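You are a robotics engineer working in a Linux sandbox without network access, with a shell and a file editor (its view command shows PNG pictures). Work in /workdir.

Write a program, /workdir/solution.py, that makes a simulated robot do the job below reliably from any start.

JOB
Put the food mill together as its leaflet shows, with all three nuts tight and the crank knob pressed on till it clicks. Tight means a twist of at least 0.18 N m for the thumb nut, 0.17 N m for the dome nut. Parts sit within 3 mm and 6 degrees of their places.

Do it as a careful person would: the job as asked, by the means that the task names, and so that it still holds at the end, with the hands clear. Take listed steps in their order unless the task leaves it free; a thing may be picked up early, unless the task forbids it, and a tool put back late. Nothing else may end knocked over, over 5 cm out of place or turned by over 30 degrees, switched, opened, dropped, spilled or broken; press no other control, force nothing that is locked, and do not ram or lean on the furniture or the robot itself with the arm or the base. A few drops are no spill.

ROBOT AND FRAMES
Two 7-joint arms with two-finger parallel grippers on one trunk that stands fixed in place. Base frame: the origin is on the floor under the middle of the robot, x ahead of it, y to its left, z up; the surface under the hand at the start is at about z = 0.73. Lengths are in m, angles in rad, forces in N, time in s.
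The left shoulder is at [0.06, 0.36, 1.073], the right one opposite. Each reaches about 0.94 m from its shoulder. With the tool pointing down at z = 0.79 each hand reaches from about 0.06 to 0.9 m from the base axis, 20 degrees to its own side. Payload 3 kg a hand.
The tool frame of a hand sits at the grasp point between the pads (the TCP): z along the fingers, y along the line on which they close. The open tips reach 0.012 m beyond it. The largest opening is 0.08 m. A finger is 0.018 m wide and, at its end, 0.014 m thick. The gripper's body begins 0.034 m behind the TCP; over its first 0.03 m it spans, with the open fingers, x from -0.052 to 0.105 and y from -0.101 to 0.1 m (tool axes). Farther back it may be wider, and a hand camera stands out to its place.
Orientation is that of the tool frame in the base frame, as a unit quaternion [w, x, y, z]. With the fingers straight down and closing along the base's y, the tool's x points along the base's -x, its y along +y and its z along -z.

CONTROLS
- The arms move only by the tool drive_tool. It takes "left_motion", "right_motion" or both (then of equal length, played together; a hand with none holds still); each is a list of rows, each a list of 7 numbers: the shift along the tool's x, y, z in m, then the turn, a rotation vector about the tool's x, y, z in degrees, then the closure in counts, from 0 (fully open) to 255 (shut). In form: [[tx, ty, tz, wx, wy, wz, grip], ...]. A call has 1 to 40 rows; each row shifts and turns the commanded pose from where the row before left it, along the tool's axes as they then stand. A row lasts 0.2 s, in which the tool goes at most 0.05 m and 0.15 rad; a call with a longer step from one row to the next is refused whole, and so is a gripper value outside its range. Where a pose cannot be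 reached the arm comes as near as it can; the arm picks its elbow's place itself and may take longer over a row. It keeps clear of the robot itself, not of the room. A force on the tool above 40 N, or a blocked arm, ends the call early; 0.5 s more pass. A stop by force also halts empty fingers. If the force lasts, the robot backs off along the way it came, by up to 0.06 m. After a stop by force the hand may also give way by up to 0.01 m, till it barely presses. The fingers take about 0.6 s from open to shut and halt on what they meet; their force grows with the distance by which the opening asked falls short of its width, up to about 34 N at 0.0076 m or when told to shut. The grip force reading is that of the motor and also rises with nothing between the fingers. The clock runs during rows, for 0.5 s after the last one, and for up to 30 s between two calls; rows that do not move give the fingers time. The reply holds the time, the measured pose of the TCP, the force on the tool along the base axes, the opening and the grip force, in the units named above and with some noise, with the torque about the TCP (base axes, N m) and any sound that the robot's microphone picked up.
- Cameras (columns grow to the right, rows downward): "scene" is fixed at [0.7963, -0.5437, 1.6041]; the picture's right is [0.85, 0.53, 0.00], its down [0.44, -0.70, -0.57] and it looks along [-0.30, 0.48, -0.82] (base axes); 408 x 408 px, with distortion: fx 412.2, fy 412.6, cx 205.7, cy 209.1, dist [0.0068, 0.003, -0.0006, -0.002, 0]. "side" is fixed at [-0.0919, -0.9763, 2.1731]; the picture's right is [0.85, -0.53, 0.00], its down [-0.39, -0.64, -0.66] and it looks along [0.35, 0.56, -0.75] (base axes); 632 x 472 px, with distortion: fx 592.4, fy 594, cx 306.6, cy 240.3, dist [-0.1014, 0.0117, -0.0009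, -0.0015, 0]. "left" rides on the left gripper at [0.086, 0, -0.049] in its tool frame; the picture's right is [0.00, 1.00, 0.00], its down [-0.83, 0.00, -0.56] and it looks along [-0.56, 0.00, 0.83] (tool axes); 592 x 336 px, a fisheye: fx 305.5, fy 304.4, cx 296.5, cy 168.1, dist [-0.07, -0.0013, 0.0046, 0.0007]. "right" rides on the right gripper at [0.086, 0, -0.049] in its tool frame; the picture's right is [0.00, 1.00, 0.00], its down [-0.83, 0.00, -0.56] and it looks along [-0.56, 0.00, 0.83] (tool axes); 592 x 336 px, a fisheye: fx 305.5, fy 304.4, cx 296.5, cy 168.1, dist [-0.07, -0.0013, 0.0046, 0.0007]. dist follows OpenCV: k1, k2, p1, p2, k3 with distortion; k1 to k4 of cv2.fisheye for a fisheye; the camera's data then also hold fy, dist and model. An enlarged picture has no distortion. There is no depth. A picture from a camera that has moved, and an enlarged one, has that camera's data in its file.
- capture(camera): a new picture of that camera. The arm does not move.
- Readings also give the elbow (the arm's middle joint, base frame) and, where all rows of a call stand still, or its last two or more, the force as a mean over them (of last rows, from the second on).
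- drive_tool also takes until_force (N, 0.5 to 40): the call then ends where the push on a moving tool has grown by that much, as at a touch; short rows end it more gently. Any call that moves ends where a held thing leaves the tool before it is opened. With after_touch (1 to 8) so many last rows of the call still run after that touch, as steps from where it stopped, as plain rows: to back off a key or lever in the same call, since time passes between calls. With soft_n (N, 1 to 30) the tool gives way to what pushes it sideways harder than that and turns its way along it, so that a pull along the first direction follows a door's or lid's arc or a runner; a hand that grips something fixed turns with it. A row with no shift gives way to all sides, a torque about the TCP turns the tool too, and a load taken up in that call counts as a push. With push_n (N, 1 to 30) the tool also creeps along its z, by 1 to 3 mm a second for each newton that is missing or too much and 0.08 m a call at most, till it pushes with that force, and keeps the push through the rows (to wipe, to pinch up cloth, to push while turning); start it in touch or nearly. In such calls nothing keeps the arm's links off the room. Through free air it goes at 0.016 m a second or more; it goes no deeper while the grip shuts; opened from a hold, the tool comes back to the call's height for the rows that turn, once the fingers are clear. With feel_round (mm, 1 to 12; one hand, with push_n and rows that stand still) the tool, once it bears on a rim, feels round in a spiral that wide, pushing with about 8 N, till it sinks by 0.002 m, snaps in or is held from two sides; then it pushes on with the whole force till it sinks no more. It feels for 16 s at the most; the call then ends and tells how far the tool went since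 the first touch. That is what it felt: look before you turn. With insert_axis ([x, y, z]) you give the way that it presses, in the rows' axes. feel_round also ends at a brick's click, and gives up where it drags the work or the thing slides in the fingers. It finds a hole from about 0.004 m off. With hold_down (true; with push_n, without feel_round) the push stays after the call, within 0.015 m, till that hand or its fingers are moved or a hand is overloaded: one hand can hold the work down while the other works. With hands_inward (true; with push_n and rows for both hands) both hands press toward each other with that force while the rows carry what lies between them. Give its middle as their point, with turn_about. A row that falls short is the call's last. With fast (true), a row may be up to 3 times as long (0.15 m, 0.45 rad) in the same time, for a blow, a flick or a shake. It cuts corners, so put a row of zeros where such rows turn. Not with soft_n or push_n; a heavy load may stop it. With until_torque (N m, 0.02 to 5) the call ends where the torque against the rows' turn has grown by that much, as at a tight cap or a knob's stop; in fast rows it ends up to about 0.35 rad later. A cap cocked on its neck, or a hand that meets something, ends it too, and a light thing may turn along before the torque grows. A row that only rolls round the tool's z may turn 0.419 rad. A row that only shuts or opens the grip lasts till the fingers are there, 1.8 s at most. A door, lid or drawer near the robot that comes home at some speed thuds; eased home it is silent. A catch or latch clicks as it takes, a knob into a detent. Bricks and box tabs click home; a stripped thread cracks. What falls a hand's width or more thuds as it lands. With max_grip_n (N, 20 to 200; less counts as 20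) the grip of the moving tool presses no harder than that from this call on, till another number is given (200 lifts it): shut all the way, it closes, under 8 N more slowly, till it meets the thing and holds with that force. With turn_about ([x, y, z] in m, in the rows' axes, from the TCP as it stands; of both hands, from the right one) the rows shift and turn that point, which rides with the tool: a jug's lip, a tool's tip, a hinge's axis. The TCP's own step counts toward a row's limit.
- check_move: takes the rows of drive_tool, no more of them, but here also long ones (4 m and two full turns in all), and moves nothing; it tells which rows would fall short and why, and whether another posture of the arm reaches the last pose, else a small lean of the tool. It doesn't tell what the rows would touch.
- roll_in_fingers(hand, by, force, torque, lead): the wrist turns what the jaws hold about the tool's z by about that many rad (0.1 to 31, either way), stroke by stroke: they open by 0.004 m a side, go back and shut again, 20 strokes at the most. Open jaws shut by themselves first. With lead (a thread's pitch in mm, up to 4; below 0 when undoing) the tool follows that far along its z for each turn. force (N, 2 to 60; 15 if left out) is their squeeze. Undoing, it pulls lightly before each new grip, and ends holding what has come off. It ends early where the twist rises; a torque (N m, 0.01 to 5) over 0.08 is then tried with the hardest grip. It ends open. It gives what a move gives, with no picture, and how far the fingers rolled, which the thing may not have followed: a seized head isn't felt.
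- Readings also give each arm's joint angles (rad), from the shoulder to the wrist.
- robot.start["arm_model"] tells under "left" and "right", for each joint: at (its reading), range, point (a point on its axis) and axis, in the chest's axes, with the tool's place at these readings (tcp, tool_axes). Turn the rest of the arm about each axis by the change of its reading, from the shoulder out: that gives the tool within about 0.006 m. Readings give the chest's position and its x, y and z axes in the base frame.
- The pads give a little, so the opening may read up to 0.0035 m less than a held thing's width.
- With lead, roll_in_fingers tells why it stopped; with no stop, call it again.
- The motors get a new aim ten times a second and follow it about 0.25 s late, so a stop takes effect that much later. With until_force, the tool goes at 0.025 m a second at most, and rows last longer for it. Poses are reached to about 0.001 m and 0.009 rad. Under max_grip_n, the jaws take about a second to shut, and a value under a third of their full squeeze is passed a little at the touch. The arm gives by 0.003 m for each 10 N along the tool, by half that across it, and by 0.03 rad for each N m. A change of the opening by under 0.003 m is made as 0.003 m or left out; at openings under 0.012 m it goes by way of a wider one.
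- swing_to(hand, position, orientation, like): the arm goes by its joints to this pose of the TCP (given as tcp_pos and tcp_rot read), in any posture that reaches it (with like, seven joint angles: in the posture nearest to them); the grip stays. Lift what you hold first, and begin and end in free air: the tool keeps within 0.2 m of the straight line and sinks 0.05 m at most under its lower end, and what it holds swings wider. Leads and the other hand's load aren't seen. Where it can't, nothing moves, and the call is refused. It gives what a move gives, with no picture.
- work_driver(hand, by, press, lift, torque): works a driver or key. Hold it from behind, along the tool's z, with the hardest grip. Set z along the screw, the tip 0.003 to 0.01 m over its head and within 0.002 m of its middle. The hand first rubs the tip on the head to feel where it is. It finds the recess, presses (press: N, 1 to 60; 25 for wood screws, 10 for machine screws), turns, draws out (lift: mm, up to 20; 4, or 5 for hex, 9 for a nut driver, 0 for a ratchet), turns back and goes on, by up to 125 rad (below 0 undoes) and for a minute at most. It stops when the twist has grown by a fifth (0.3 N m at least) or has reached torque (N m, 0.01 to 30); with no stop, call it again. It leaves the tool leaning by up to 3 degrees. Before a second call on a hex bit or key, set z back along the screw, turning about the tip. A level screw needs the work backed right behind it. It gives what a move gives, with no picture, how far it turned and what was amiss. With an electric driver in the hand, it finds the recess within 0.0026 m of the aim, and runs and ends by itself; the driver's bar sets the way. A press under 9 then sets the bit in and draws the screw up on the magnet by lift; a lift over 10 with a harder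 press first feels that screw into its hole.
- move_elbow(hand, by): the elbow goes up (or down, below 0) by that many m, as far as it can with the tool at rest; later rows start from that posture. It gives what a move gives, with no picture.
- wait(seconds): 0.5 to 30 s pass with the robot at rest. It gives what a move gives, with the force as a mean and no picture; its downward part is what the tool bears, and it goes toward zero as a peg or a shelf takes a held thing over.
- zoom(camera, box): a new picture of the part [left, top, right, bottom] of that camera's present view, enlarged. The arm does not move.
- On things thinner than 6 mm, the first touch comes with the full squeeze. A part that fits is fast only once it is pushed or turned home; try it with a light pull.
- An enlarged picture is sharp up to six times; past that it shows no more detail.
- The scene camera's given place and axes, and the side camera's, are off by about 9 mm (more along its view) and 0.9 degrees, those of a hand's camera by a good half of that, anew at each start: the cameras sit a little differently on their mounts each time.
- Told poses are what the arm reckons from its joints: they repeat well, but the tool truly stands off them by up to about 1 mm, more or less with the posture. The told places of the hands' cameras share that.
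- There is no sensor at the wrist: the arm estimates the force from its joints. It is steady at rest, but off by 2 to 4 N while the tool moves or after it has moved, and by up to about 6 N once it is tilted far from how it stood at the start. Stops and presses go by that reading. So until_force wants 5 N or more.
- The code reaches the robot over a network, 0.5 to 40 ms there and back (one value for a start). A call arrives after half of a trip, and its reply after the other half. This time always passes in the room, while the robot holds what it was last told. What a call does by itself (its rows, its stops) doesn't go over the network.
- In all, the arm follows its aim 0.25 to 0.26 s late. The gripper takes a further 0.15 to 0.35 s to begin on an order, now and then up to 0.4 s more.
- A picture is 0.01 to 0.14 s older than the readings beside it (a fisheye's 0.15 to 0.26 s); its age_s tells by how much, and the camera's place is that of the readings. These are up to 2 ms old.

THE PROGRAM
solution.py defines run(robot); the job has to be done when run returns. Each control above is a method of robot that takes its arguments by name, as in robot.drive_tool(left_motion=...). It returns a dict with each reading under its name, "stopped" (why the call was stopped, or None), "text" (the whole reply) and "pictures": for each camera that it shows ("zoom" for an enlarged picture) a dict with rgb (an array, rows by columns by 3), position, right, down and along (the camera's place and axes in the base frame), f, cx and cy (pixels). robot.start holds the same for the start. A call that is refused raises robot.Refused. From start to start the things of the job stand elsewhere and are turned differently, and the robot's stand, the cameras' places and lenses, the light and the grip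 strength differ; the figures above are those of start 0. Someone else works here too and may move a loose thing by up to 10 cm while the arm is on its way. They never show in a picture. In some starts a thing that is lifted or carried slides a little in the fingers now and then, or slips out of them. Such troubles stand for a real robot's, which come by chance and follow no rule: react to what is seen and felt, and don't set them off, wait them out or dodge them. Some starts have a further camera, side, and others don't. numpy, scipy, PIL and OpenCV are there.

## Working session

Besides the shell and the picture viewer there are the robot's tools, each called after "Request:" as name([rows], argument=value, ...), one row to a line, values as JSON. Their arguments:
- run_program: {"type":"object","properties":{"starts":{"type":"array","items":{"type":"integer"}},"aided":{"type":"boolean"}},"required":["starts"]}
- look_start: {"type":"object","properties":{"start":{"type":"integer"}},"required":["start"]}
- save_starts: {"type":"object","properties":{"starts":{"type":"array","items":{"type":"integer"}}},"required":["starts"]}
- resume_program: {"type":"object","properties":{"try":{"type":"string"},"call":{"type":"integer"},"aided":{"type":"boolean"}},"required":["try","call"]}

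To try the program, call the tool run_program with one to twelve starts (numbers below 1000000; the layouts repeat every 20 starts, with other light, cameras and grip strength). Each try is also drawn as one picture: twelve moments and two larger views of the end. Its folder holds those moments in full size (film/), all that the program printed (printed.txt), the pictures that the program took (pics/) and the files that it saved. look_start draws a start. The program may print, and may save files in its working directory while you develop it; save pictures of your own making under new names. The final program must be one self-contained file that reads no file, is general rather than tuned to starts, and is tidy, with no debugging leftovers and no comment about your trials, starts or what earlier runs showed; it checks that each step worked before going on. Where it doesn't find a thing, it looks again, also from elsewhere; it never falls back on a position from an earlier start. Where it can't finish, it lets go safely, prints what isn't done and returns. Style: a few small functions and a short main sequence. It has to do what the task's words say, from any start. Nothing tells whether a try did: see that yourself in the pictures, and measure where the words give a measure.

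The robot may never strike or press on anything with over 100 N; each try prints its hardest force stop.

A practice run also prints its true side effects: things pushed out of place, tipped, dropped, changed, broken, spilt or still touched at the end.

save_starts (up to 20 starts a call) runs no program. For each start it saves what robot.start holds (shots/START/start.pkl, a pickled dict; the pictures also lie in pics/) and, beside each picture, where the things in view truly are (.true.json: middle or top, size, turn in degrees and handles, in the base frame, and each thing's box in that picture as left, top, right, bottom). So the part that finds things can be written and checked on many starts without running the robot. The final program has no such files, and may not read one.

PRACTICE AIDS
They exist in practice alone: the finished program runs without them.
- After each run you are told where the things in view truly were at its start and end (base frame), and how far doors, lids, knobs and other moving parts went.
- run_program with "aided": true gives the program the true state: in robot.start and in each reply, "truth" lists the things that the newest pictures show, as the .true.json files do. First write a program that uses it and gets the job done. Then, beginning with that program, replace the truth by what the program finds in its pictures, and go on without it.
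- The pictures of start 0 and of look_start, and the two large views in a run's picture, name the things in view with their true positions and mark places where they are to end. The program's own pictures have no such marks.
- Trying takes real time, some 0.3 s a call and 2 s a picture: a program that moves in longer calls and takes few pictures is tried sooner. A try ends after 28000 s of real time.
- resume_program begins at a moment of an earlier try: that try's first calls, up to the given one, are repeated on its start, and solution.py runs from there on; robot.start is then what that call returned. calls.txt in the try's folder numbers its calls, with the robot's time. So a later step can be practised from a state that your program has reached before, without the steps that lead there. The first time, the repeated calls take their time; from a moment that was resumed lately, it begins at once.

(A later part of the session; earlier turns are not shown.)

```bash
cd /workdir && wc -l src/*.py dev/hooks.py && cat build.sh && cat dev/hooks.py && cat src/a_geometry.py src/b_parts.py
```

```text
  150 src/a_geometry.py
  107 src/b_parts.py
  160 src/c_vision.py
  201 src/d_hand.py
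  156 src/e_survey.py
  206 src/f_bench.py
  235 src/g_handling.py
  147 src/h_steps.py
   44 dev/hooks.py
 1406 total
#!/bin/bash
cd /workdir && cat src/*.py dev/hooks.py > solution.py && python -m pyflakes solution.py 2>/dev/null; python -c "
import ast;ast.parse(open('/workdir/solution.py').read())"
import pickle, time
np.set_printoptions(precision=2, suppress=True, linewidth=200)
LOG, COUNT, T0, NOW = open('log.txt', 'w'), [0], time.time(), [0]
def fmt(a):
    if isinstance(a, np.ndarray) and a.shape == (4, 4): return f'{a[:3, 3]}/{rotvec(a).round(1)}'
    if isinstance(a, (float, np.floating)): return f'{a:.2f}'
    if isinstance(a, tuple): return '(' + ' '.join(map(fmt, a)) + ')'
    return str(a)
def note(*args):
    args = list(args); tag = ''
    for i, a in enumerate(args):
        if isinstance(a, list) and a and isinstance(a[0], View):
            pose, shape = args[i - 2], args[i + 1]; COUNT[0] += 1; tag = f' #{COUNT[0]}'; ims = []
            for v in a:
                im = v.rgb.copy()
                for u in v.pixels(v.edges(shape, pose)[0]): cv2.circle(im, tuple((u * 16).astype(int)), 18, (0, 255, 0), -1, cv2.LINE_AA, 4)
                ims.append(im)
            cv2.imwrite(f'n{COUNT[0]:03d}.jpg', np.hstack(ims)[..., ::-1])
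            pickle.dump(dict(args=[x for x in args if isinstance(x, (str, np.ndarray, float))], views=[vd(v) for v in a]), open(f'n{COUNT[0]:03d}.pkl', 'wb'))
            del args[i:i + 2]; break
    LOG.write(f'[{NOW[0]:.0f}] ' + ' '.join(map(fmt, args)) + tag + '\n'); LOG.flush()
def vd(v): return dict(pic=dict(rgb=v.rgb, f=v.focal, cx=v.middle[0], cy=v.middle[1]), camera=v.camera, screens=[s.astype('f4') for s in v.screens])
def say(hand, what):
    r = hand.reply; note(what, 't', r['time_s'], hand.pose[:3, 3], 'F', r[hand.side + '_force'], 'T', r[hand.side + '_ft_torque'], 'op', hand.opening, r['stopped'], '|', r['text'].split('time_s')[0][:600].replace('\n', ' '), {k: v for k, v in r.items() if not (k.startswith(('left', 'right', 'chest')) or k in ('text', 'pictures', 'truth', 'stopped', 'time_s'))})
def truths(reply):
    T = {}
    for t in reply['truth']:
        if 'centre' in t: T[t['name'] + '2' * (t['name'] in T)] = t
    return T
def dump(name, views):
    COUNT[0] += 1; pickle.dump(dict(views=[vd(v) for v in views]), open(f'{name}{COUNT[0]:03d}.pkl', 'wb')); note('dump', name, COUNT[0])
_read = Hand.read
def _logged_read(self, reply):
    NOW[0] = reply['time_s']; self.reply = reply
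    if reply.get('heard'): note('HEARD', reply['heard'])
    return _read(self, reply)
Hand.read = _logged_read
PARTS = [hopper] + [p for p, _ in STEPS]
_plan = plan
def plan(bench, part, pose):
    COUNT[0] += 1; t = time.process_time()
    pickle.dump(dict(things=bench.things.astype('f4'), boards=bench.boards.astype('f4'), top=bench.bare_top.astype('f4'), bare=bench.bare_boards.astype('f4'), mill=bench.mill, fitted={PARTS.index(p): v for p, v in bench.fitted.items()}, part=PARTS.index(part), pose=pose), open(f'plan{COUNT[0]:03d}.pkl', 'wb'))
    try: return _plan(bench, part, pose)
    finally: note('planned', COUNT[0], time.process_time() - t)
"""Assembles the food mill in the order of its leaflet.

Every part is found by fitting the edges of its model to pictures of the hand cameras.
Lengths are in mm, angles in degrees, and poses are 4 x 4 matrices in the base frame.
"""
import itertools
from contextlib import suppress
from dataclasses import dataclass, replace
from functools import cached_property, reduce

import cv2
import numpy as np
from scipy import ndimage
from scipy.spatial import cKDTree
from scipy.spatial.transform import Rotation


class Trouble(Exception):
    """A step did not work."""


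# ---------------------------------------------------------------- poses

def shift(x=0.0, y=0.0, z=0.0):
    pose = np.eye(4)
    pose[:3, 3] = x, y, z
    return pose


def turn(x=0.0, y=0.0, z=0.0):
    """The turn by a rotation vector."""
    pose = np.eye(4)
    pose[:3, :3] = Rotation.from_rotvec([x, y, z], degrees=True).as_matrix()
    return pose


def rotvec(pose):
    return Rotation.from_matrix(pose[:3, :3]).as_rotvec(degrees=True)


def placed(pose, place):
    """The same orientation at another place."""
    pose = pose.copy()
    pose[:3, 3] = place
    return pose


def moved(pose, points):
    return np.asarray(points) @ pose[:3, :3].T + pose[:3, 3]


def apart(pose, other):
    return norm(pose[:3, 3] - other[:3, 3])


def unit(vectors):
    return vectors / (np.linalg.norm(vectors, axis=-1, keepdims=True) + 1e-12)


def angle(a, b):
    return np.degrees(np.arccos(np.clip(np.dot(a, b), -1, 1)))


def tipping(a, b):
    """The least turn from one direction to another."""
    return turn(*unit(np.cross(a, b)) * angle(a, b))


def grid(*axes):
    return np.stack(np.meshgrid(*axes, indexing='ij'), -1).reshape(-1, len(axes)).astype(float)


inv, norm = np.linalg.inv, np.linalg.norm
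UP = np.array([0.0, 0.0, 1.0])
DOWN = turn(y=180)


# ---------------------------------------------------------------- models

def sheet(net):
    """The triangles of a net of points."""
    a, b, c, d = net[:-1, :-1], net[1:, :-1], net[1:, 1:], net[:-1, 1:]
    faces = np.concatenate([np.stack(corners, 2).reshape(-1, 3, 3) for corners in ((a, b, c), (a, c, d))])
    return faces[norm(np.cross(faces[:, 1] - faces[:, 0], faces[:, 2] - faces[:, 0]), axis=1) > 1e-6]


def loft(outline, profile, x=0.0, y=0.0):
    """A closed outline, scaled and raised by each (scale, height) of the profile."""
    ring = np.array([*outline, outline[0]], float)
    return sheet(np.array([np.c_[ring * scale + (x, y), np.full(len(ring), z)] for scale, z in profile]))


def lathe(profile, x=0.0, y=0.0, sides=32):
    around = (np.arange(sides) + 0.5) * 2 * np.pi / sides
    return loft(np.c_[np.cos(around), np.sin(around)] * (1 + 3.3 / sides ** 2), profile, x, y)


def prism(outline, low, high, x=0.0, y=0.0):
    return loft(outline, [(0, low), (1, low), (1, high), (0, high)], x, y)


def block(x0, x1, y0, y1, z0, z1):
    corners = np.array([(-1, -1), (1, -1), (1, 1), (-1, 1)]) * ((x1 - x0) / 2, (y1 - y0) / 2)
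    return prism(corners, z0, z1, (x0 + x1) / 2, (y0 + y1) / 2)


class Shape:
    """A model: its triangles, and points along every edge that can show in a picture."""

    def __init__(self, *solids, wires=(), spacing=2.0):
        self.faces = np.concatenate([np.zeros((0, 3, 3)), *solids])
        edges = {(tuple(a), tuple(b)): [] for a, b in wires}
        for face in self.faces.round(5).tolist():
            for a, b, c in (face, face[1:] + face[:1], face[2:] + face[:2]):
                edges.setdefault(tuple(sorted((tuple(a), tuple(b)))), []).append(c)
        rows = []
        for (a, b), tips in edges.items():
            a, b = np.array(a), np.array(b)
            along, length = unit(b - a), norm(b - a)
            wings = np.array((tips * 2)[:2] if tips else [a, a]) - a
            wings = unit(wings - np.outer(wings @ along, along))
            bend = 180 - angle(*wings)
            count = max(1, round(length / spacing)) * (bend > 1)
            rows += [(a + (b - a) * (i + 0.5) / count, along, wings, bend > 38, length / count) for i in range(count)]
        self.points, self.tangents, self.wings, self.sharp, self.lengths = map(np.array, zip(*rows))
        self.radius = norm(self.points, axis=1).max()

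    def edges(self, pose, eye, screens=()):
        """The creases and outlines that the eye sees: points, directions and lengths."""
        local = moved(inv(pose), eye)
        sides = np.einsum('ij,ikj->ik', np.cross(self.tangents, self.points - local), self.wings)
        shown = np.flatnonzero(self.sharp | (sides[:, 0] * sides[:, 1] > 0))
        points = moved(pose, self.points[shown])
        seen = ~hidden(points, eye, np.concatenate([moved(pose, self.faces), *screens]))
        return points[seen], self.tangents[shown[seen]] @ pose[:3, :3].T, self.lengths[shown[seen]]


def hidden(points, eye, faces):
    """Which points lie behind one of the triangles."""
    faces = faces - eye
    planes = np.cross(faces, np.roll(faces, -1, axis=1))
    volume = np.einsum('ij,ij->i', planes[:, 0], faces[:, 2])
    usable = np.abs(volume) > 1e-3
    a, b, c = (planes[usable] / volume[usable, None, None]).transpose(1, 0, 2)
    rays = points - eye
    rays -= 0.4 * unit(rays)
    u, v, w = rays @ a.T, rays @ b.T, rays @ c.T
    return ((u >= 0) & (v >= 0) & (w >= 0) & (u + v + w > 1)).any(axis=1)


# ---------------------------------------------------------------- the parts of the mill

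def pin(radius, low, high, x=0.0, y=0.0):
    return lathe([(radius, low), (radius, high - 1.1), (radius - 1, high), (0, high)], x, y, 16)


def blade(start):
    return sheet(np.array([[moved(turn(z=start + 130.5 * part), point)
                            for point in ((12, 0, -31), (55.9, 0, 29.5 * part - 47.2))]
                           for part in np.linspace(0, 1, 25)]))


def crank_outline():
    corners = [(38.8, 2.6), (-38.5, 5.3), (-38.5, -5.3), (38.8, -2.6)]
    return [moved(shift(*corner) @ turn(z=90 * k + step), (5.6, 0, 0))[:2]
            for k, corner in enumerate(corners) for step in np.linspace(0, 90, 5)]


def leaning(*tilts, step=20):
    """Orientations of a round part with its axis at those tilts."""
    return [turn(z=way) @ turn(y=tilt) for tilt in tilts
            for way in np.linspace(0, 360, max(1, round(360 / step * np.sin(np.radians(tilt)))), endpoint=False)]


def spun(step, span=360, tilts=((0, 0),)):
    """Orientations of a part that is not round, tilted by each roll and pitch."""
    return [turn(z=yaw) @ turn(y=pitch) @ turn(x=roll) for roll, pitch in tilts for yaw in np.arange(0, span, step)]


SQUARE = [(1, 1), (-1, 1), (-1, -1), (1, -1)]
LUGS = [block(-13.3, 13.3, side * 100.6 - 11.9, side * 100.6 + 11.9, 120, 123) for side in (-1, 1)]
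STUDS = [pin(2.95, 123, 139, y=side * 100) for side in (-1, 1)]
HOPPER = Shape(lathe([(51.7, 46), (51.7, 48.3), (60.9, 48.3), (88.7, 120), (91.9, 120), (63.3, 46), (51.7, 46)], sides=64),
               block(-178.5, -105.5, -11, 11, 105.4, 115.2), *LUGS, *STUDS, spacing=3)
DISC = Shape(lathe([(0, -2.5), (59.9, -2.5), (59.9, 0), (0, 0)], sides=64),
             lathe([(8.8, 0), (8.8, 15.9), (4.8, 15.9), (3.5, 14.7), (3.5, 2)]))
ROTOR = Shape(blade(0.5), blade(180.5), block(-3.9, 3.9, -3.9, 3.9, 36, 45.9), pin(2.95, 45.9, 55),
              lathe([(0, -50), (3.2, -50), (3.2, -35), (12.3, -35), (12.3, -26.3), (6, -26.3), (6, 36), (0, 36)]))
BAR = Shape(block(-112.7, 112.7, -13.7, 13.7, -5.9, 0),
            *[lathe([(radius, -5.9), (radius, 0)], x) for radius, x in ((3.8, -100), (9.45, 0), (3.8, 100))], spacing=3)
BARRED_HOPPER = Shape(HOPPER.faces, moved(shift(z=129) @ turn(z=90), BAR.faces), spacing=3)
BUSH = Shape(lathe([(6.4, 7.5), (12.45, 7.5), (12.45, -1), (9, -1), (9, -6.5), (8, -7.5), (6.4, -7.5), (6.4, 7.5)]))
THUMB_NUT = Shape(lathe([(3.3, 7.5), (12.7, 7.5), (12.7, -3.4), (7, -3.4), (7, -7.4), (3.3, -7.4), (3.3, 7.5)]))
CRANK = Shape(prism(crank_outline(), -9.9, 0), loft(SQUARE, [(4.27, -9.9), (4.27, 0)], -33), pin(4, 0, 20, 34.8))
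DOME_NUT = Shape(lathe([(3.3, 2), (3.3, -8.5), (12.1, -8.5), (12.1, 2.2), (11.2, 2.3), (9.4, 5.6), (5.6, 7.6), (0, 8.4)]))
KNOB = Shape(lathe([(0, -1), (4.25, -1), (4.25, -21), (10.9, -21), (10.9, -0.5), (13.9, 7.2), (13.8, 16),
                    (12.6, 18.5), (9.4, 20.6), (0, 20.6)]))
RIBS = [(120, 75, 4, 45), (70, 75, 4, 45), (-5, 60, 20, 5), (-5, -60, 20, 5), (-70, 110, 20, 3), (-70, 85, 20, 4),
        (-70, 45, 20, 5)]
PARTS_BOARD = Shape(block(-165, 165, -145, 145, -10, 0), lathe([(9, 0), (9, 18), (3.6, 18)], 95, -75, 16),
                    *[block(x - dx, x + dx, y - dy, y + dy, 0, 8) for x, y, dx, dy in RIBS], spacing=3)
TABLE, BOARD = 730.0, 740.0


@dataclass(eq=False)
class Part:
    """A part and how it is handled."""
    name: str
    shape: Shape
    tint: str
    sketches: list  # the orientations in which it is first looked for
    rests: list  # the orientations that it may lie in
    seat: np.ndarray  # its pose in the hopper's frame
    host: 'Part' = None  # the part that it sits on
    holds: list = ()  # where the pads may take it to fit it, and how wide it is there
    entry: float = 0  # how far over its seat it first meets the mill
    proud: float = 1.5  # how far over its seat it may stop when it is set on
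    spare_holds: list = ()  # where else they may take it to lay it down anew
    fold: int = 12  # in how many ways it fits its seat
    skew: int = 0  # how far the hand may lean against it while fitting it
    topples: int = 40  # the tilt beyond which it does not fall back on its foot
    floors: tuple = (TABLE, BOARD + 8)  # the range of heights that its lowest edge may have

    @property
    def round(self):
        return self.fold > 2

    @property
    def small(self):
        return self.shape.radius < 30


def holds(width, x, z, step=15):
    return [(shift(x, 0, z) @ turn(z=way), width) for way in range(0, 360, step)]


ROUGH, TUMBLED = leaning(0, 50, 90, 180, step=60), leaning(*range(0, 181, 18))
hopper = Part('hopper', HOPPER, 'grey', spun(360), spun(4), np.eye(4), fold=1, floors=(TABLE + 46,))
sieve_disc = Part('sieve disc', DISC, 'grey', leaning(0, 15, step=30), leaning(0, 8, 16, 24, step=12), shift(z=51),
                  hopper, holds(18, 0, 14), 70, skew=20)
paddle_rotor = Part('paddle rotor', ROTOR, 'grey', spun(20, 180) + spun(20, 360, [(0, 118)]),
                    spun(8, 180, grid((0, -20, 20), (0, -15, 15))) + spun(8, 360, grid((0, -10, 10), (108, 120))),
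                    shift(z=102) @ turn(z=90), sieve_disc, holds(12, 0, 22), 15, fold=2, skew=20, topples=55)
cross_bar = Part('cross bar', BAR, 'red', spun(4, 180), spun(3, 180, grid((0,), (0, -5, 5))), shift(z=129) @ turn(z=90),
                 hopper, holds(28, -30, -0.8, 180) + holds(28, 30, -0.8, 180), 34, fold=2, skew=10)
bearing_bush = Part('bearing bush', BUSH, 'white', ROUGH, TUMBLED, shift(z=130), hopper, holds(25, 0, 4.6), 34)
thumb_nuts = [Part('thumb nut', THUMB_NUT, 'black', ROUGH, TUMBLED, shift(0, y, 136.5), hopper, holds(25.5, 0, 1.5),
                   10, 6.4) for y in (100, -100)]
crank_arm = Part('crank arm', CRANK, 'grey', spun(10, 180, [(0, 0), (90, 0)]),
                 spun(8, 360, [*grid((0, -20, 20, -90, 90), (0, -14, 14)), (0, -28), (0, 28), (0, -165)]),
                 shift(33, 0, 148), paddle_rotor, holds(21, -27, -3.5, 180), 19, fold=1,
                 spare_holds=holds(19, -5, -3.5, 180) + holds(18, 15, -3.5, 180) + holds(8, 34.8, 11, 30))
dome_nut = Part('dome nut', DOME_NUT, 'gold', ROUGH, TUMBLED, shift(z=156.5), paddle_rotor, holds(24.5, 0, -2.3), 9, 6.6)
crank_knob = Part('crank knob', KNOB, 'black', ROUGH, leaning(0, 65, 84, 105, 180, step=15), shift(67.8, 0, 169),
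                  crank_arm, holds(28, 0, 11.5), 20, 3, topples=22)
```

```bash
cd /workdir && cat src/d_hand.py src/h_steps.py
```

```text
# ---------------------------------------------------------------- the hands

CAMERA = shift(86, 0, -49) @ turn(y=-34.25) @ turn(z=90)
TRAVEL = 955.0
FINGER_EDGES = [((8.84, 9.43, -4.49), (8.74, 9.47, 9.20)), ((8.73, 8.05, -4.73), (-8.42, 7.99, -4.85)),
                ((-8.91, 8.71, -4.42), (-8.48, 0.59, -4.41)), ((7.62, 9.66, 11.88), (6.57, 0.66, 12.50)),
                ((9.15, 8.12, -5.21), (10.36, 17.74, -21.62)), ((-9.06, 8.20, -5.13), (-9.92, 15.02, -17.06)),
                ((8.88, 15.96, -5.21), (10.20, 23.90, -19.11)), ((8.78, 14.29, -4.64), (9.09, 14.00, 9.09)),
                ((-8.64, -0.01, -4.75), (-8.69, -0.06, 1.67))]


def hand_blocks(opening):
    """Boxes round the fingers, the body, the camera and the wrist, in the tool frame."""
    gap = opening / 2
    finger = [(-9, 9, gap, gap + 14.5, -5, 12), (-10.5, 10.5, gap + 8, gap + 21, -13, -5),
              (-10.5, 10.5, gap + 12, gap + 27, -34, -13)]
    mirrored = [(x0, x1, -y1, -y0, z0, z1) for x0, x1, y0, y1, z0, z1 in finger]
    return np.array(finger + mirrored + [(-21, 21, -101, 101, -105, -34), (-52, -21, -16, 16, -80, -44),
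                                         (72, 106, -14, 14, -80, -43), (21, 80, -6, 6, -100, -62),
                                         (-48, 48, -48, 48, -220, -105)])


def tool_pose(place, yaw, pitch=0.0):
    """Fingers down. At yaw 0 the camera is on the robot's side; a positive pitch raises it."""
    return shift(*place) @ turn(z=yaw) @ turn(y=pitch) @ DOWN


def viewpoint(point, yaw, pitch, distance):
    """The tool's pose that puts the point in the middle of the camera's picture."""
    tool = tool_pose((0, 0, 0), yaw, pitch)
    return placed(tool, point - moved(tool @ CAMERA, (0, 0, distance)))


def gaps(tool, opening, points, approach=0):
    """How far each point is from each box of the hand, as it comes along its fingers to that pose; below 0 inside."""
    blocks, local = hand_blocks(opening)[:, None], moved(inv(tool), points)
    local = local[(local[:, 2] < 25) & (abs(local[:, :2]) < 120).all(1)]
    beyond = np.maximum(blocks[..., 0::2] - (0, 0, approach) - local, local - blocks[..., 1::2])
    return norm(beyond.clip(0), axis=2) + beyond.max(2).clip(max=0)


class Hand:
    """One arm with its gripper and its camera."""

    def __init__(self, robot, side):
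        self.robot, self.side, self.grip, self.mount = robot, side, 0, CAMERA
        self.sign = 1 if side == 'left' else -1
        self.shoulder = np.array([60, 360 * self.sign, 1073])
        self.home = tool_pose((330, 500 * self.sign, 1100), 0)
        self.load, self.clicked = None, False
        self.read(robot.start)

    def read(self, reply):
        w, *xyz = reply[self.side + '_tcp_rot']
        self.pose = shift(*np.multiply(reply[self.side + '_tcp_pos'], 1000))
        self.pose[:3, :3] = Rotation.from_quat([*xyz, w]).as_matrix()
        self.opening, self.stopped = reply[self.side + '_opening'] * 1000, reply.get('stopped')
        self.clicked |= any(sound in str(reply.get('heard')) for sound in ('snap', 'click'))
        return reply

    def yaw_and_lean(self, pose):
        """A tool's orientation as a yaw within the wrist's range, followed by a lean."""
        lean, least = rotvec(tipping(-UP, pose[:3, 2])), -180 - 65 * self.sign
        return (rotvec(turn(*-lean) @ pose @ DOWN)[2] - least) % 360 + least, lean

    def rows(self, poses, stride, sweep):
        """The rows of drive_tool that lead through the poses."""
        path = [self.pose]
        for start, goal in zip([self.pose, *poses], poses):
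            (yaw0, lean0), (yaw1, lean1) = self.yaw_and_lean(start), self.yaw_and_lean(goal)
            way = goal[:3, 3] - start[:3, 3]
            if abs(yaw1 - yaw0) > 350:
                yaw1 -= 360 * np.sign(yaw1 - yaw0)
            count = int(max(norm(way) / stride, (abs(yaw1 - yaw0) + norm(lean1 - lean0)) / sweep)) + 1
            for part in np.arange(1, count + 1) / count:
                path.append(shift(*start[:3, 3] + part * way) @ turn(*lean0 + part * (lean1 - lean0))
                            @ turn(z=yaw0 + part * (yaw1 - yaw0)) @ DOWN)
        steps = [inv(a) @ b for a, b in zip(path, path[1:])]
        return [[*(step[:3, 3] / 1000).tolist(), *rotvec(step).tolist(), self.grip] for step in steps]

    def still(self, count):
        return [[0, 0, 0, 0, 0, 0, self.grip]] * count

    def drive(self, rows, **guards):
        for first in range(0, len(rows), 40):
            self.read(self.robot.drive_tool(**{self.side + '_motion': rows[first:first + 40]}, **guards))
            if self.stopped:
                note('stopped', self.side, self.pose, self.stopped[:90])
                if self.load and 'left the tool' in self.stopped:
                    raise Trouble(f'the {self.load.part.name} has slipped out of the fingers')
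                return

    def move(self, *poses, stride=35.0, **guards):
        self.drive(self.rows(poses, stride, 8) + self.still(3), **guards)

    def feel(self, goal):
        """Moves slowly, and stops at a touch."""
        self.move(goal, stride=2, until_force=7)

    def push(self, way, force, **options):
        self.drive(self.still(4), push_n=force, insert_axis=(way @ self.pose[:3, :3]).tolist(), **options)

    def open(self, width):
        self.grip = int(np.clip(255 * (1 - width / 80), 0, 255))
        self.drive(self.still(1))

    def roll(self, by, torque):
        """Screws a nut down by that many rad. Tells how far the fingers went."""
        reply = self.read(self.robot.roll_in_fingers(hand=self.side, by=by, force=15, torque=torque, lead=1))
        self.grip = int(255 * (1 - self.opening / 80))
        return reply['fingers rolled']

    def route(self, *goals, height=TRAVEL):
        """The way through the goals: each time up, across at the height or above, and down."""
        poses = []
        for start, goal in zip([self.pose, *goals], goals):
            poses += [shift(z=max(0, height - pose[2, 3])) @ pose for pose in (start, goal)] + [goal]
        return poses

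    def arrives(self, goal):
        """Travels to the goal over the top of things, and tells whether the arm got there."""
        hang = max(0, moved(self.load.held, self.load.part.shape.points)[:, 2].max() - 40) if self.load else 0
        self.move(*self.route(goal, height=TRAVEL + hang))
        if not self.stopped and apart(self.pose, goal) > 5:
            self.move(goal)
        if apart(self.pose, goal) > 5: note('travel', self.side, self.pose, goal, self.reply['text'][:400].replace('\n', ' '))
        return not self.stopped and apart(self.pose, goal) < 5

    def travel(self, goal):
        if not self.arrives(goal):
            raise Trouble(f'the {self.side} hand did not get where it was sent')

    def park(self):
        if apart(self.pose, self.home) > 20:
            self.travel(self.home)

    def stretch(self, pose):
        """How far the wrist is from the shoulder with the tool at that pose."""
        x, y, z = (self.shoulder - pose[:3, 3]) @ pose[:3, :3]
        return np.hypot(np.hypot(x, y) - 88, z + 210)

    def bearing(self, pose):
        x, y, _ = pose[:3, 3] - self.shoulder
        return np.degrees(np.arctan2(y, x))

    def reaches(self, *goals):
        if max(map(self.stretch, goals)) > 712:
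            return False
        rows = self.rows(self.route(*goals), 400, 90)
        return 'would fall short' not in self.robot.check_move(**{self.side + '_motion': rows})['text']

    def awkward(self, tool):
        """A cost for poses near the ends of the arm's reach and of its wrist's range."""
        yaw = (self.bearing(tool) - self.yaw_and_lean(tool)[0]) * self.sign
        return abs(yaw - 10) / 40 + max(0, abs(yaw - 45) - 125) / 4 + max(0, self.stretch(tool) - 685) ** 2 / 50

    def crowding(self, tool, opening, obstacles):
        """A cost for all that the hand and the wrist come too near to, at that pose and on the way in."""
        margins = np.array([3] * 6 + [10] * 5)[:, None]
        cost = ((1 - gaps(tool, opening, obstacles, 50) / margins).clip(0) ** 2).max(0).sum()
        backward = moved(tipping(-UP, tool[:3, 2]) @ turn(z=self.bearing(tool)), (-88, 0, 0))
        wrist = moved(tool, (0, 0, -210)) + backward
        corners = moved(tool, np.concatenate([grid(*box.reshape(3, 2)) for box in hand_blocks(opening)[6:]]))
        low = min(corners[:, 2].min(), wrist[2] - 65)
        return cost + (1 - norm(obstacles - wrist, axis=1) / 80).clip(0).sum() + 10 * max(0, TABLE + 5 - low)

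    def zoom(self, column, row, half):
        half = int(np.clip(half, 45, 168))
        left = int(np.clip(column - half, 0, 592 - 2 * half))
        top = int(np.clip(row - half, 0, 336 - 2 * half))
        reply = self.robot.zoom(camera=self.side, box=[left, top, left + 2 * half, top + 2 * half])
        picture = reply['pictures']['zoom']
        left, _, right = np.linalg.svd(np.transpose([picture['right'], picture['down'], picture['along']]))
        self.pose[:3, :3] = left @ right @ CAMERA[:3, :3].T
        return picture

    def look(self, point, radius):
        """An enlarged picture of what lies within the radius of the point."""
        local = moved(inv(self.pose @ self.mount), point)
        off = np.arctan2(norm(local[:2]), local[2])
        column, row = (296, 168) + 305 * off * (1 - 0.07 * off ** 2) * unit(local[:2])
        picture = self.zoom(column, row, 320 * np.arctan(radius / norm(local)))
        fingers = [block(*box + np.tile((-0.6, 0.6), 3)) for box in hand_blocks(self.opening)[:7]]
        screens = [moved(self.pose, np.concatenate(fingers))]
        if self.load and norm(point - self.pose[:3, 3]) > 40:
            screens.append(moved(self.pose @ self.load.held, self.load.part.shape.faces))
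        return View(picture, self.pose @ self.mount, screens)

    def calibrate(self):
        """Finds how the camera sits on its mount, from the edges of the open fingers."""
        finger = np.array(FINGER_EDGES) + (0, self.opening / 2, 0)
        fingers = Shape(wires=[*finger, *finger * (1, -1, 1)], spacing=0.7)
        views = [View(self.zoom(296 + side * 145, 281, 55), CAMERA) for side in (-1, 1)]
        steps = np.arange(-14, 14.1, 1.5)
        guesses = [search(fingers, [np.eye(4)], views, grid(steps, steps, steps), blur)[0][1] for blur in (0.5, 0.8, 1.2)]
        pose, share = max((refine(fingers, guess, views, 1.5, 0.15, (1e-7,) * 6) for guess in guesses),
                          key=lambda fit: fit[1])
        self.mount = inv(pose) @ CAMERA
        return share


# ---------------------------------------------------------------- fastening

def reach_round(bench, part, pose, yaw):
    """Puts the right hand's open fingers round a part that stands on the mill at that pose. Gives the tool's pose."""
    hand = bench.right
    hold, width = part.holds[0]
    tool = tool_pose((*pose[:2, 3], (bench.seat(part) @ hold)[2, 3] + 9), yaw)
    hand.load = None
    hand.open(width + 12)
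    if apart(hand.pose, tool) > 15:
        bench.use(hand).travel(shift(z=45) @ tool)
        hand.feel(tool)
    hand.move(tool, stride=4)
    return tool


def screw_down(hand, tool, stretch):
    """Turns a nut till it is tight. After each stretch of so many rad the tool goes back to its pose."""
    turned = 0
    while turned < 75:
        turned += hand.roll(stretch, 0.21)
        note('rolled', turned, hand.pose[:3, 3] - tool[:3, 3], hand.stopped)
        stopped = hand.stopped
        hand.move(tool)
        if stopped and 'twist' in stopped:
            note('last', hand.roll(0.9, 0.3), hand.stopped)
        if stopped:
            return 'twist' in stopped
    return False


def tighten_thumb_nut(bench, part, pose):
    hand = bench.right
    tight = screw_down(hand, reach_round(bench, part, pose, hand.bearing(pose) + 100), 5)
    hand.move(shift(z=60) @ hand.pose, stride=15)
    return tight


def tighten_dome_nut(bench, part, pose):
    """The rotor turns with this nut, so the left fingertips stand in the crank's way."""
    right, left, axis = bench.right, bench.left, placed(np.eye(4), bench.mill[:3, 3])
    stops = {way: axis @ turn(z=way) @ tool_pose((-74, 0, 150), 0, -55)
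             for way in left.bearing(axis) + np.array([0, -12, 12, -25, 25, -40])}
    way = min(stops, key=lambda way: left.crowding(stops[way], 0, bench.mill_points()) + abs(way - left.bearing(axis)) / 9)
    tool = reach_round(bench, part, pose, way + 208)
    left.open(0)
    left.travel(stops[way] @ shift(z=-110))
    left.move(stops[way], stride=5, until_force=9)
    note('stop', way, left.bearing(axis), inv(stops[way]) @ left.pose)
    tight = apart(left.pose, stops[way]) < 5 and screw_down(right, tool, 1)
    left.move(left.pose @ shift(z=-110), stride=12)
    left.park()
    if tight:
        back = (rotvec(bench.mill)[2] - way - 19) % 360 - 180
        middle = right.bearing(axis) + 60
        right.move(tool_pose(right.pose[:3, 3], middle - back / 2))
        right.open(0)
        right.move(tool_pose(right.pose[:3, 3], middle + back / 2))
        right.open(40)
    right.move(shift(z=60) @ right.pose, stride=15)
    return tight


def press_knob(bench, part, pose):
    hand = bench.right
    if not hand.load:
        reach_round(bench, part, pose, hand.bearing(pose))
        hand.open(0)
    for force in (12, 15, 18, 21, 24, 27, 30):
        if not hand.clicked:
            hand.push(-pose[:3, 2], force)
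            note('pressed', force, hand.pose, hand.clicked)
    hand.move(shift(z=1.5) @ hand.pose)
    release(hand)
    return hand.clicked


def let_go(bench, part, pose):
    release(next(hand for hand in bench.hands if hand.load))
    return True


# ---------------------------------------------------------------- the job

def bring(bench, part, last_seen):
    """Takes the part to its seat, laying it down anew on the way if it lies badly. Gives its pose, still held."""
    for _ in range(5):
        pose, views = locate(bench, part, last_seen.get(part))
        last_seen[part] = pose
        grip, goal = plan(bench, part, pose)
        hand = grip.hand
        pick(bench, grip, views)
        if goal is not None:
            hand.clicked = False
            set_on(bench, hand, inv(bench.seat(part)) @ goal @ grip.held)
            return hand.pose @ hand.load.held
        last_seen[part] = lay_down(hand, lay_poses(bench, hand.load))
    raise Trouble(f'the {part.name} does not come to lie so that it can be fitted')


def fit(bench, part, fasten):
    """Does one step of the leaflet, and tries again until the pictures show the part on its seat."""
    last_seen, pose = {}, None
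    for attempt in range(7):
        try:
            if pose is None:
                if bench.mill is None or part.host in (paddle_rotor, crank_arm):
                    look_at_seat(bench, part)
                pose = last_seen[part] = bring(bench, part, last_seen)
            fast = fasten(bench, part, pose)
            pose = measure(bench, part, look_at_mill(bench, part))
            off = np.inf if pose is None else norm(off_seat(bench, part, pose))
            if fast and off < (4 if fasten is let_go else 7):
                bench.fitted[part] = inv(bench.mill) @ pose
                return
            if off > 10:
                pose = None
            raise Trouble(f'the {part.name} is not yet home')
        except (Trouble, bench.right.robot.Refused) as trouble:
            print(f'Trouble: {trouble}.')
            note('TROUBLE', trouble)
            recover(bench)
            if fasten is let_go:
                pose = None
    raise Trouble(f'the {part.name} could not be fitted')


STEPS = [(sieve_disc, let_go), (paddle_rotor, let_go), (cross_bar, let_go), (bearing_bush, let_go),
         *[(nut, tighten_thumb_nut) for nut in thumb_nuts],
         (crank_arm, let_go), (dome_nut, tighten_dome_nut), (crank_knob, press_knob)]


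def run(robot):
    bench = Bench(robot)
    try:
        for hand in bench.hands:
            hand.calibrate()
        bench.survey()
        for part, fasten in STEPS:
            fit(bench, part, fasten)
        print('The food mill is assembled.')
    except (Trouble, robot.Refused) as trouble:
        print(f'Giving up: {trouble}. Not fitted:', ', '.join(part.name for part, _ in STEPS if part not in bench.fitted))
        recover(bench)
    for hand in bench.hands:
        with suppress(Trouble):
            hand.park()
```

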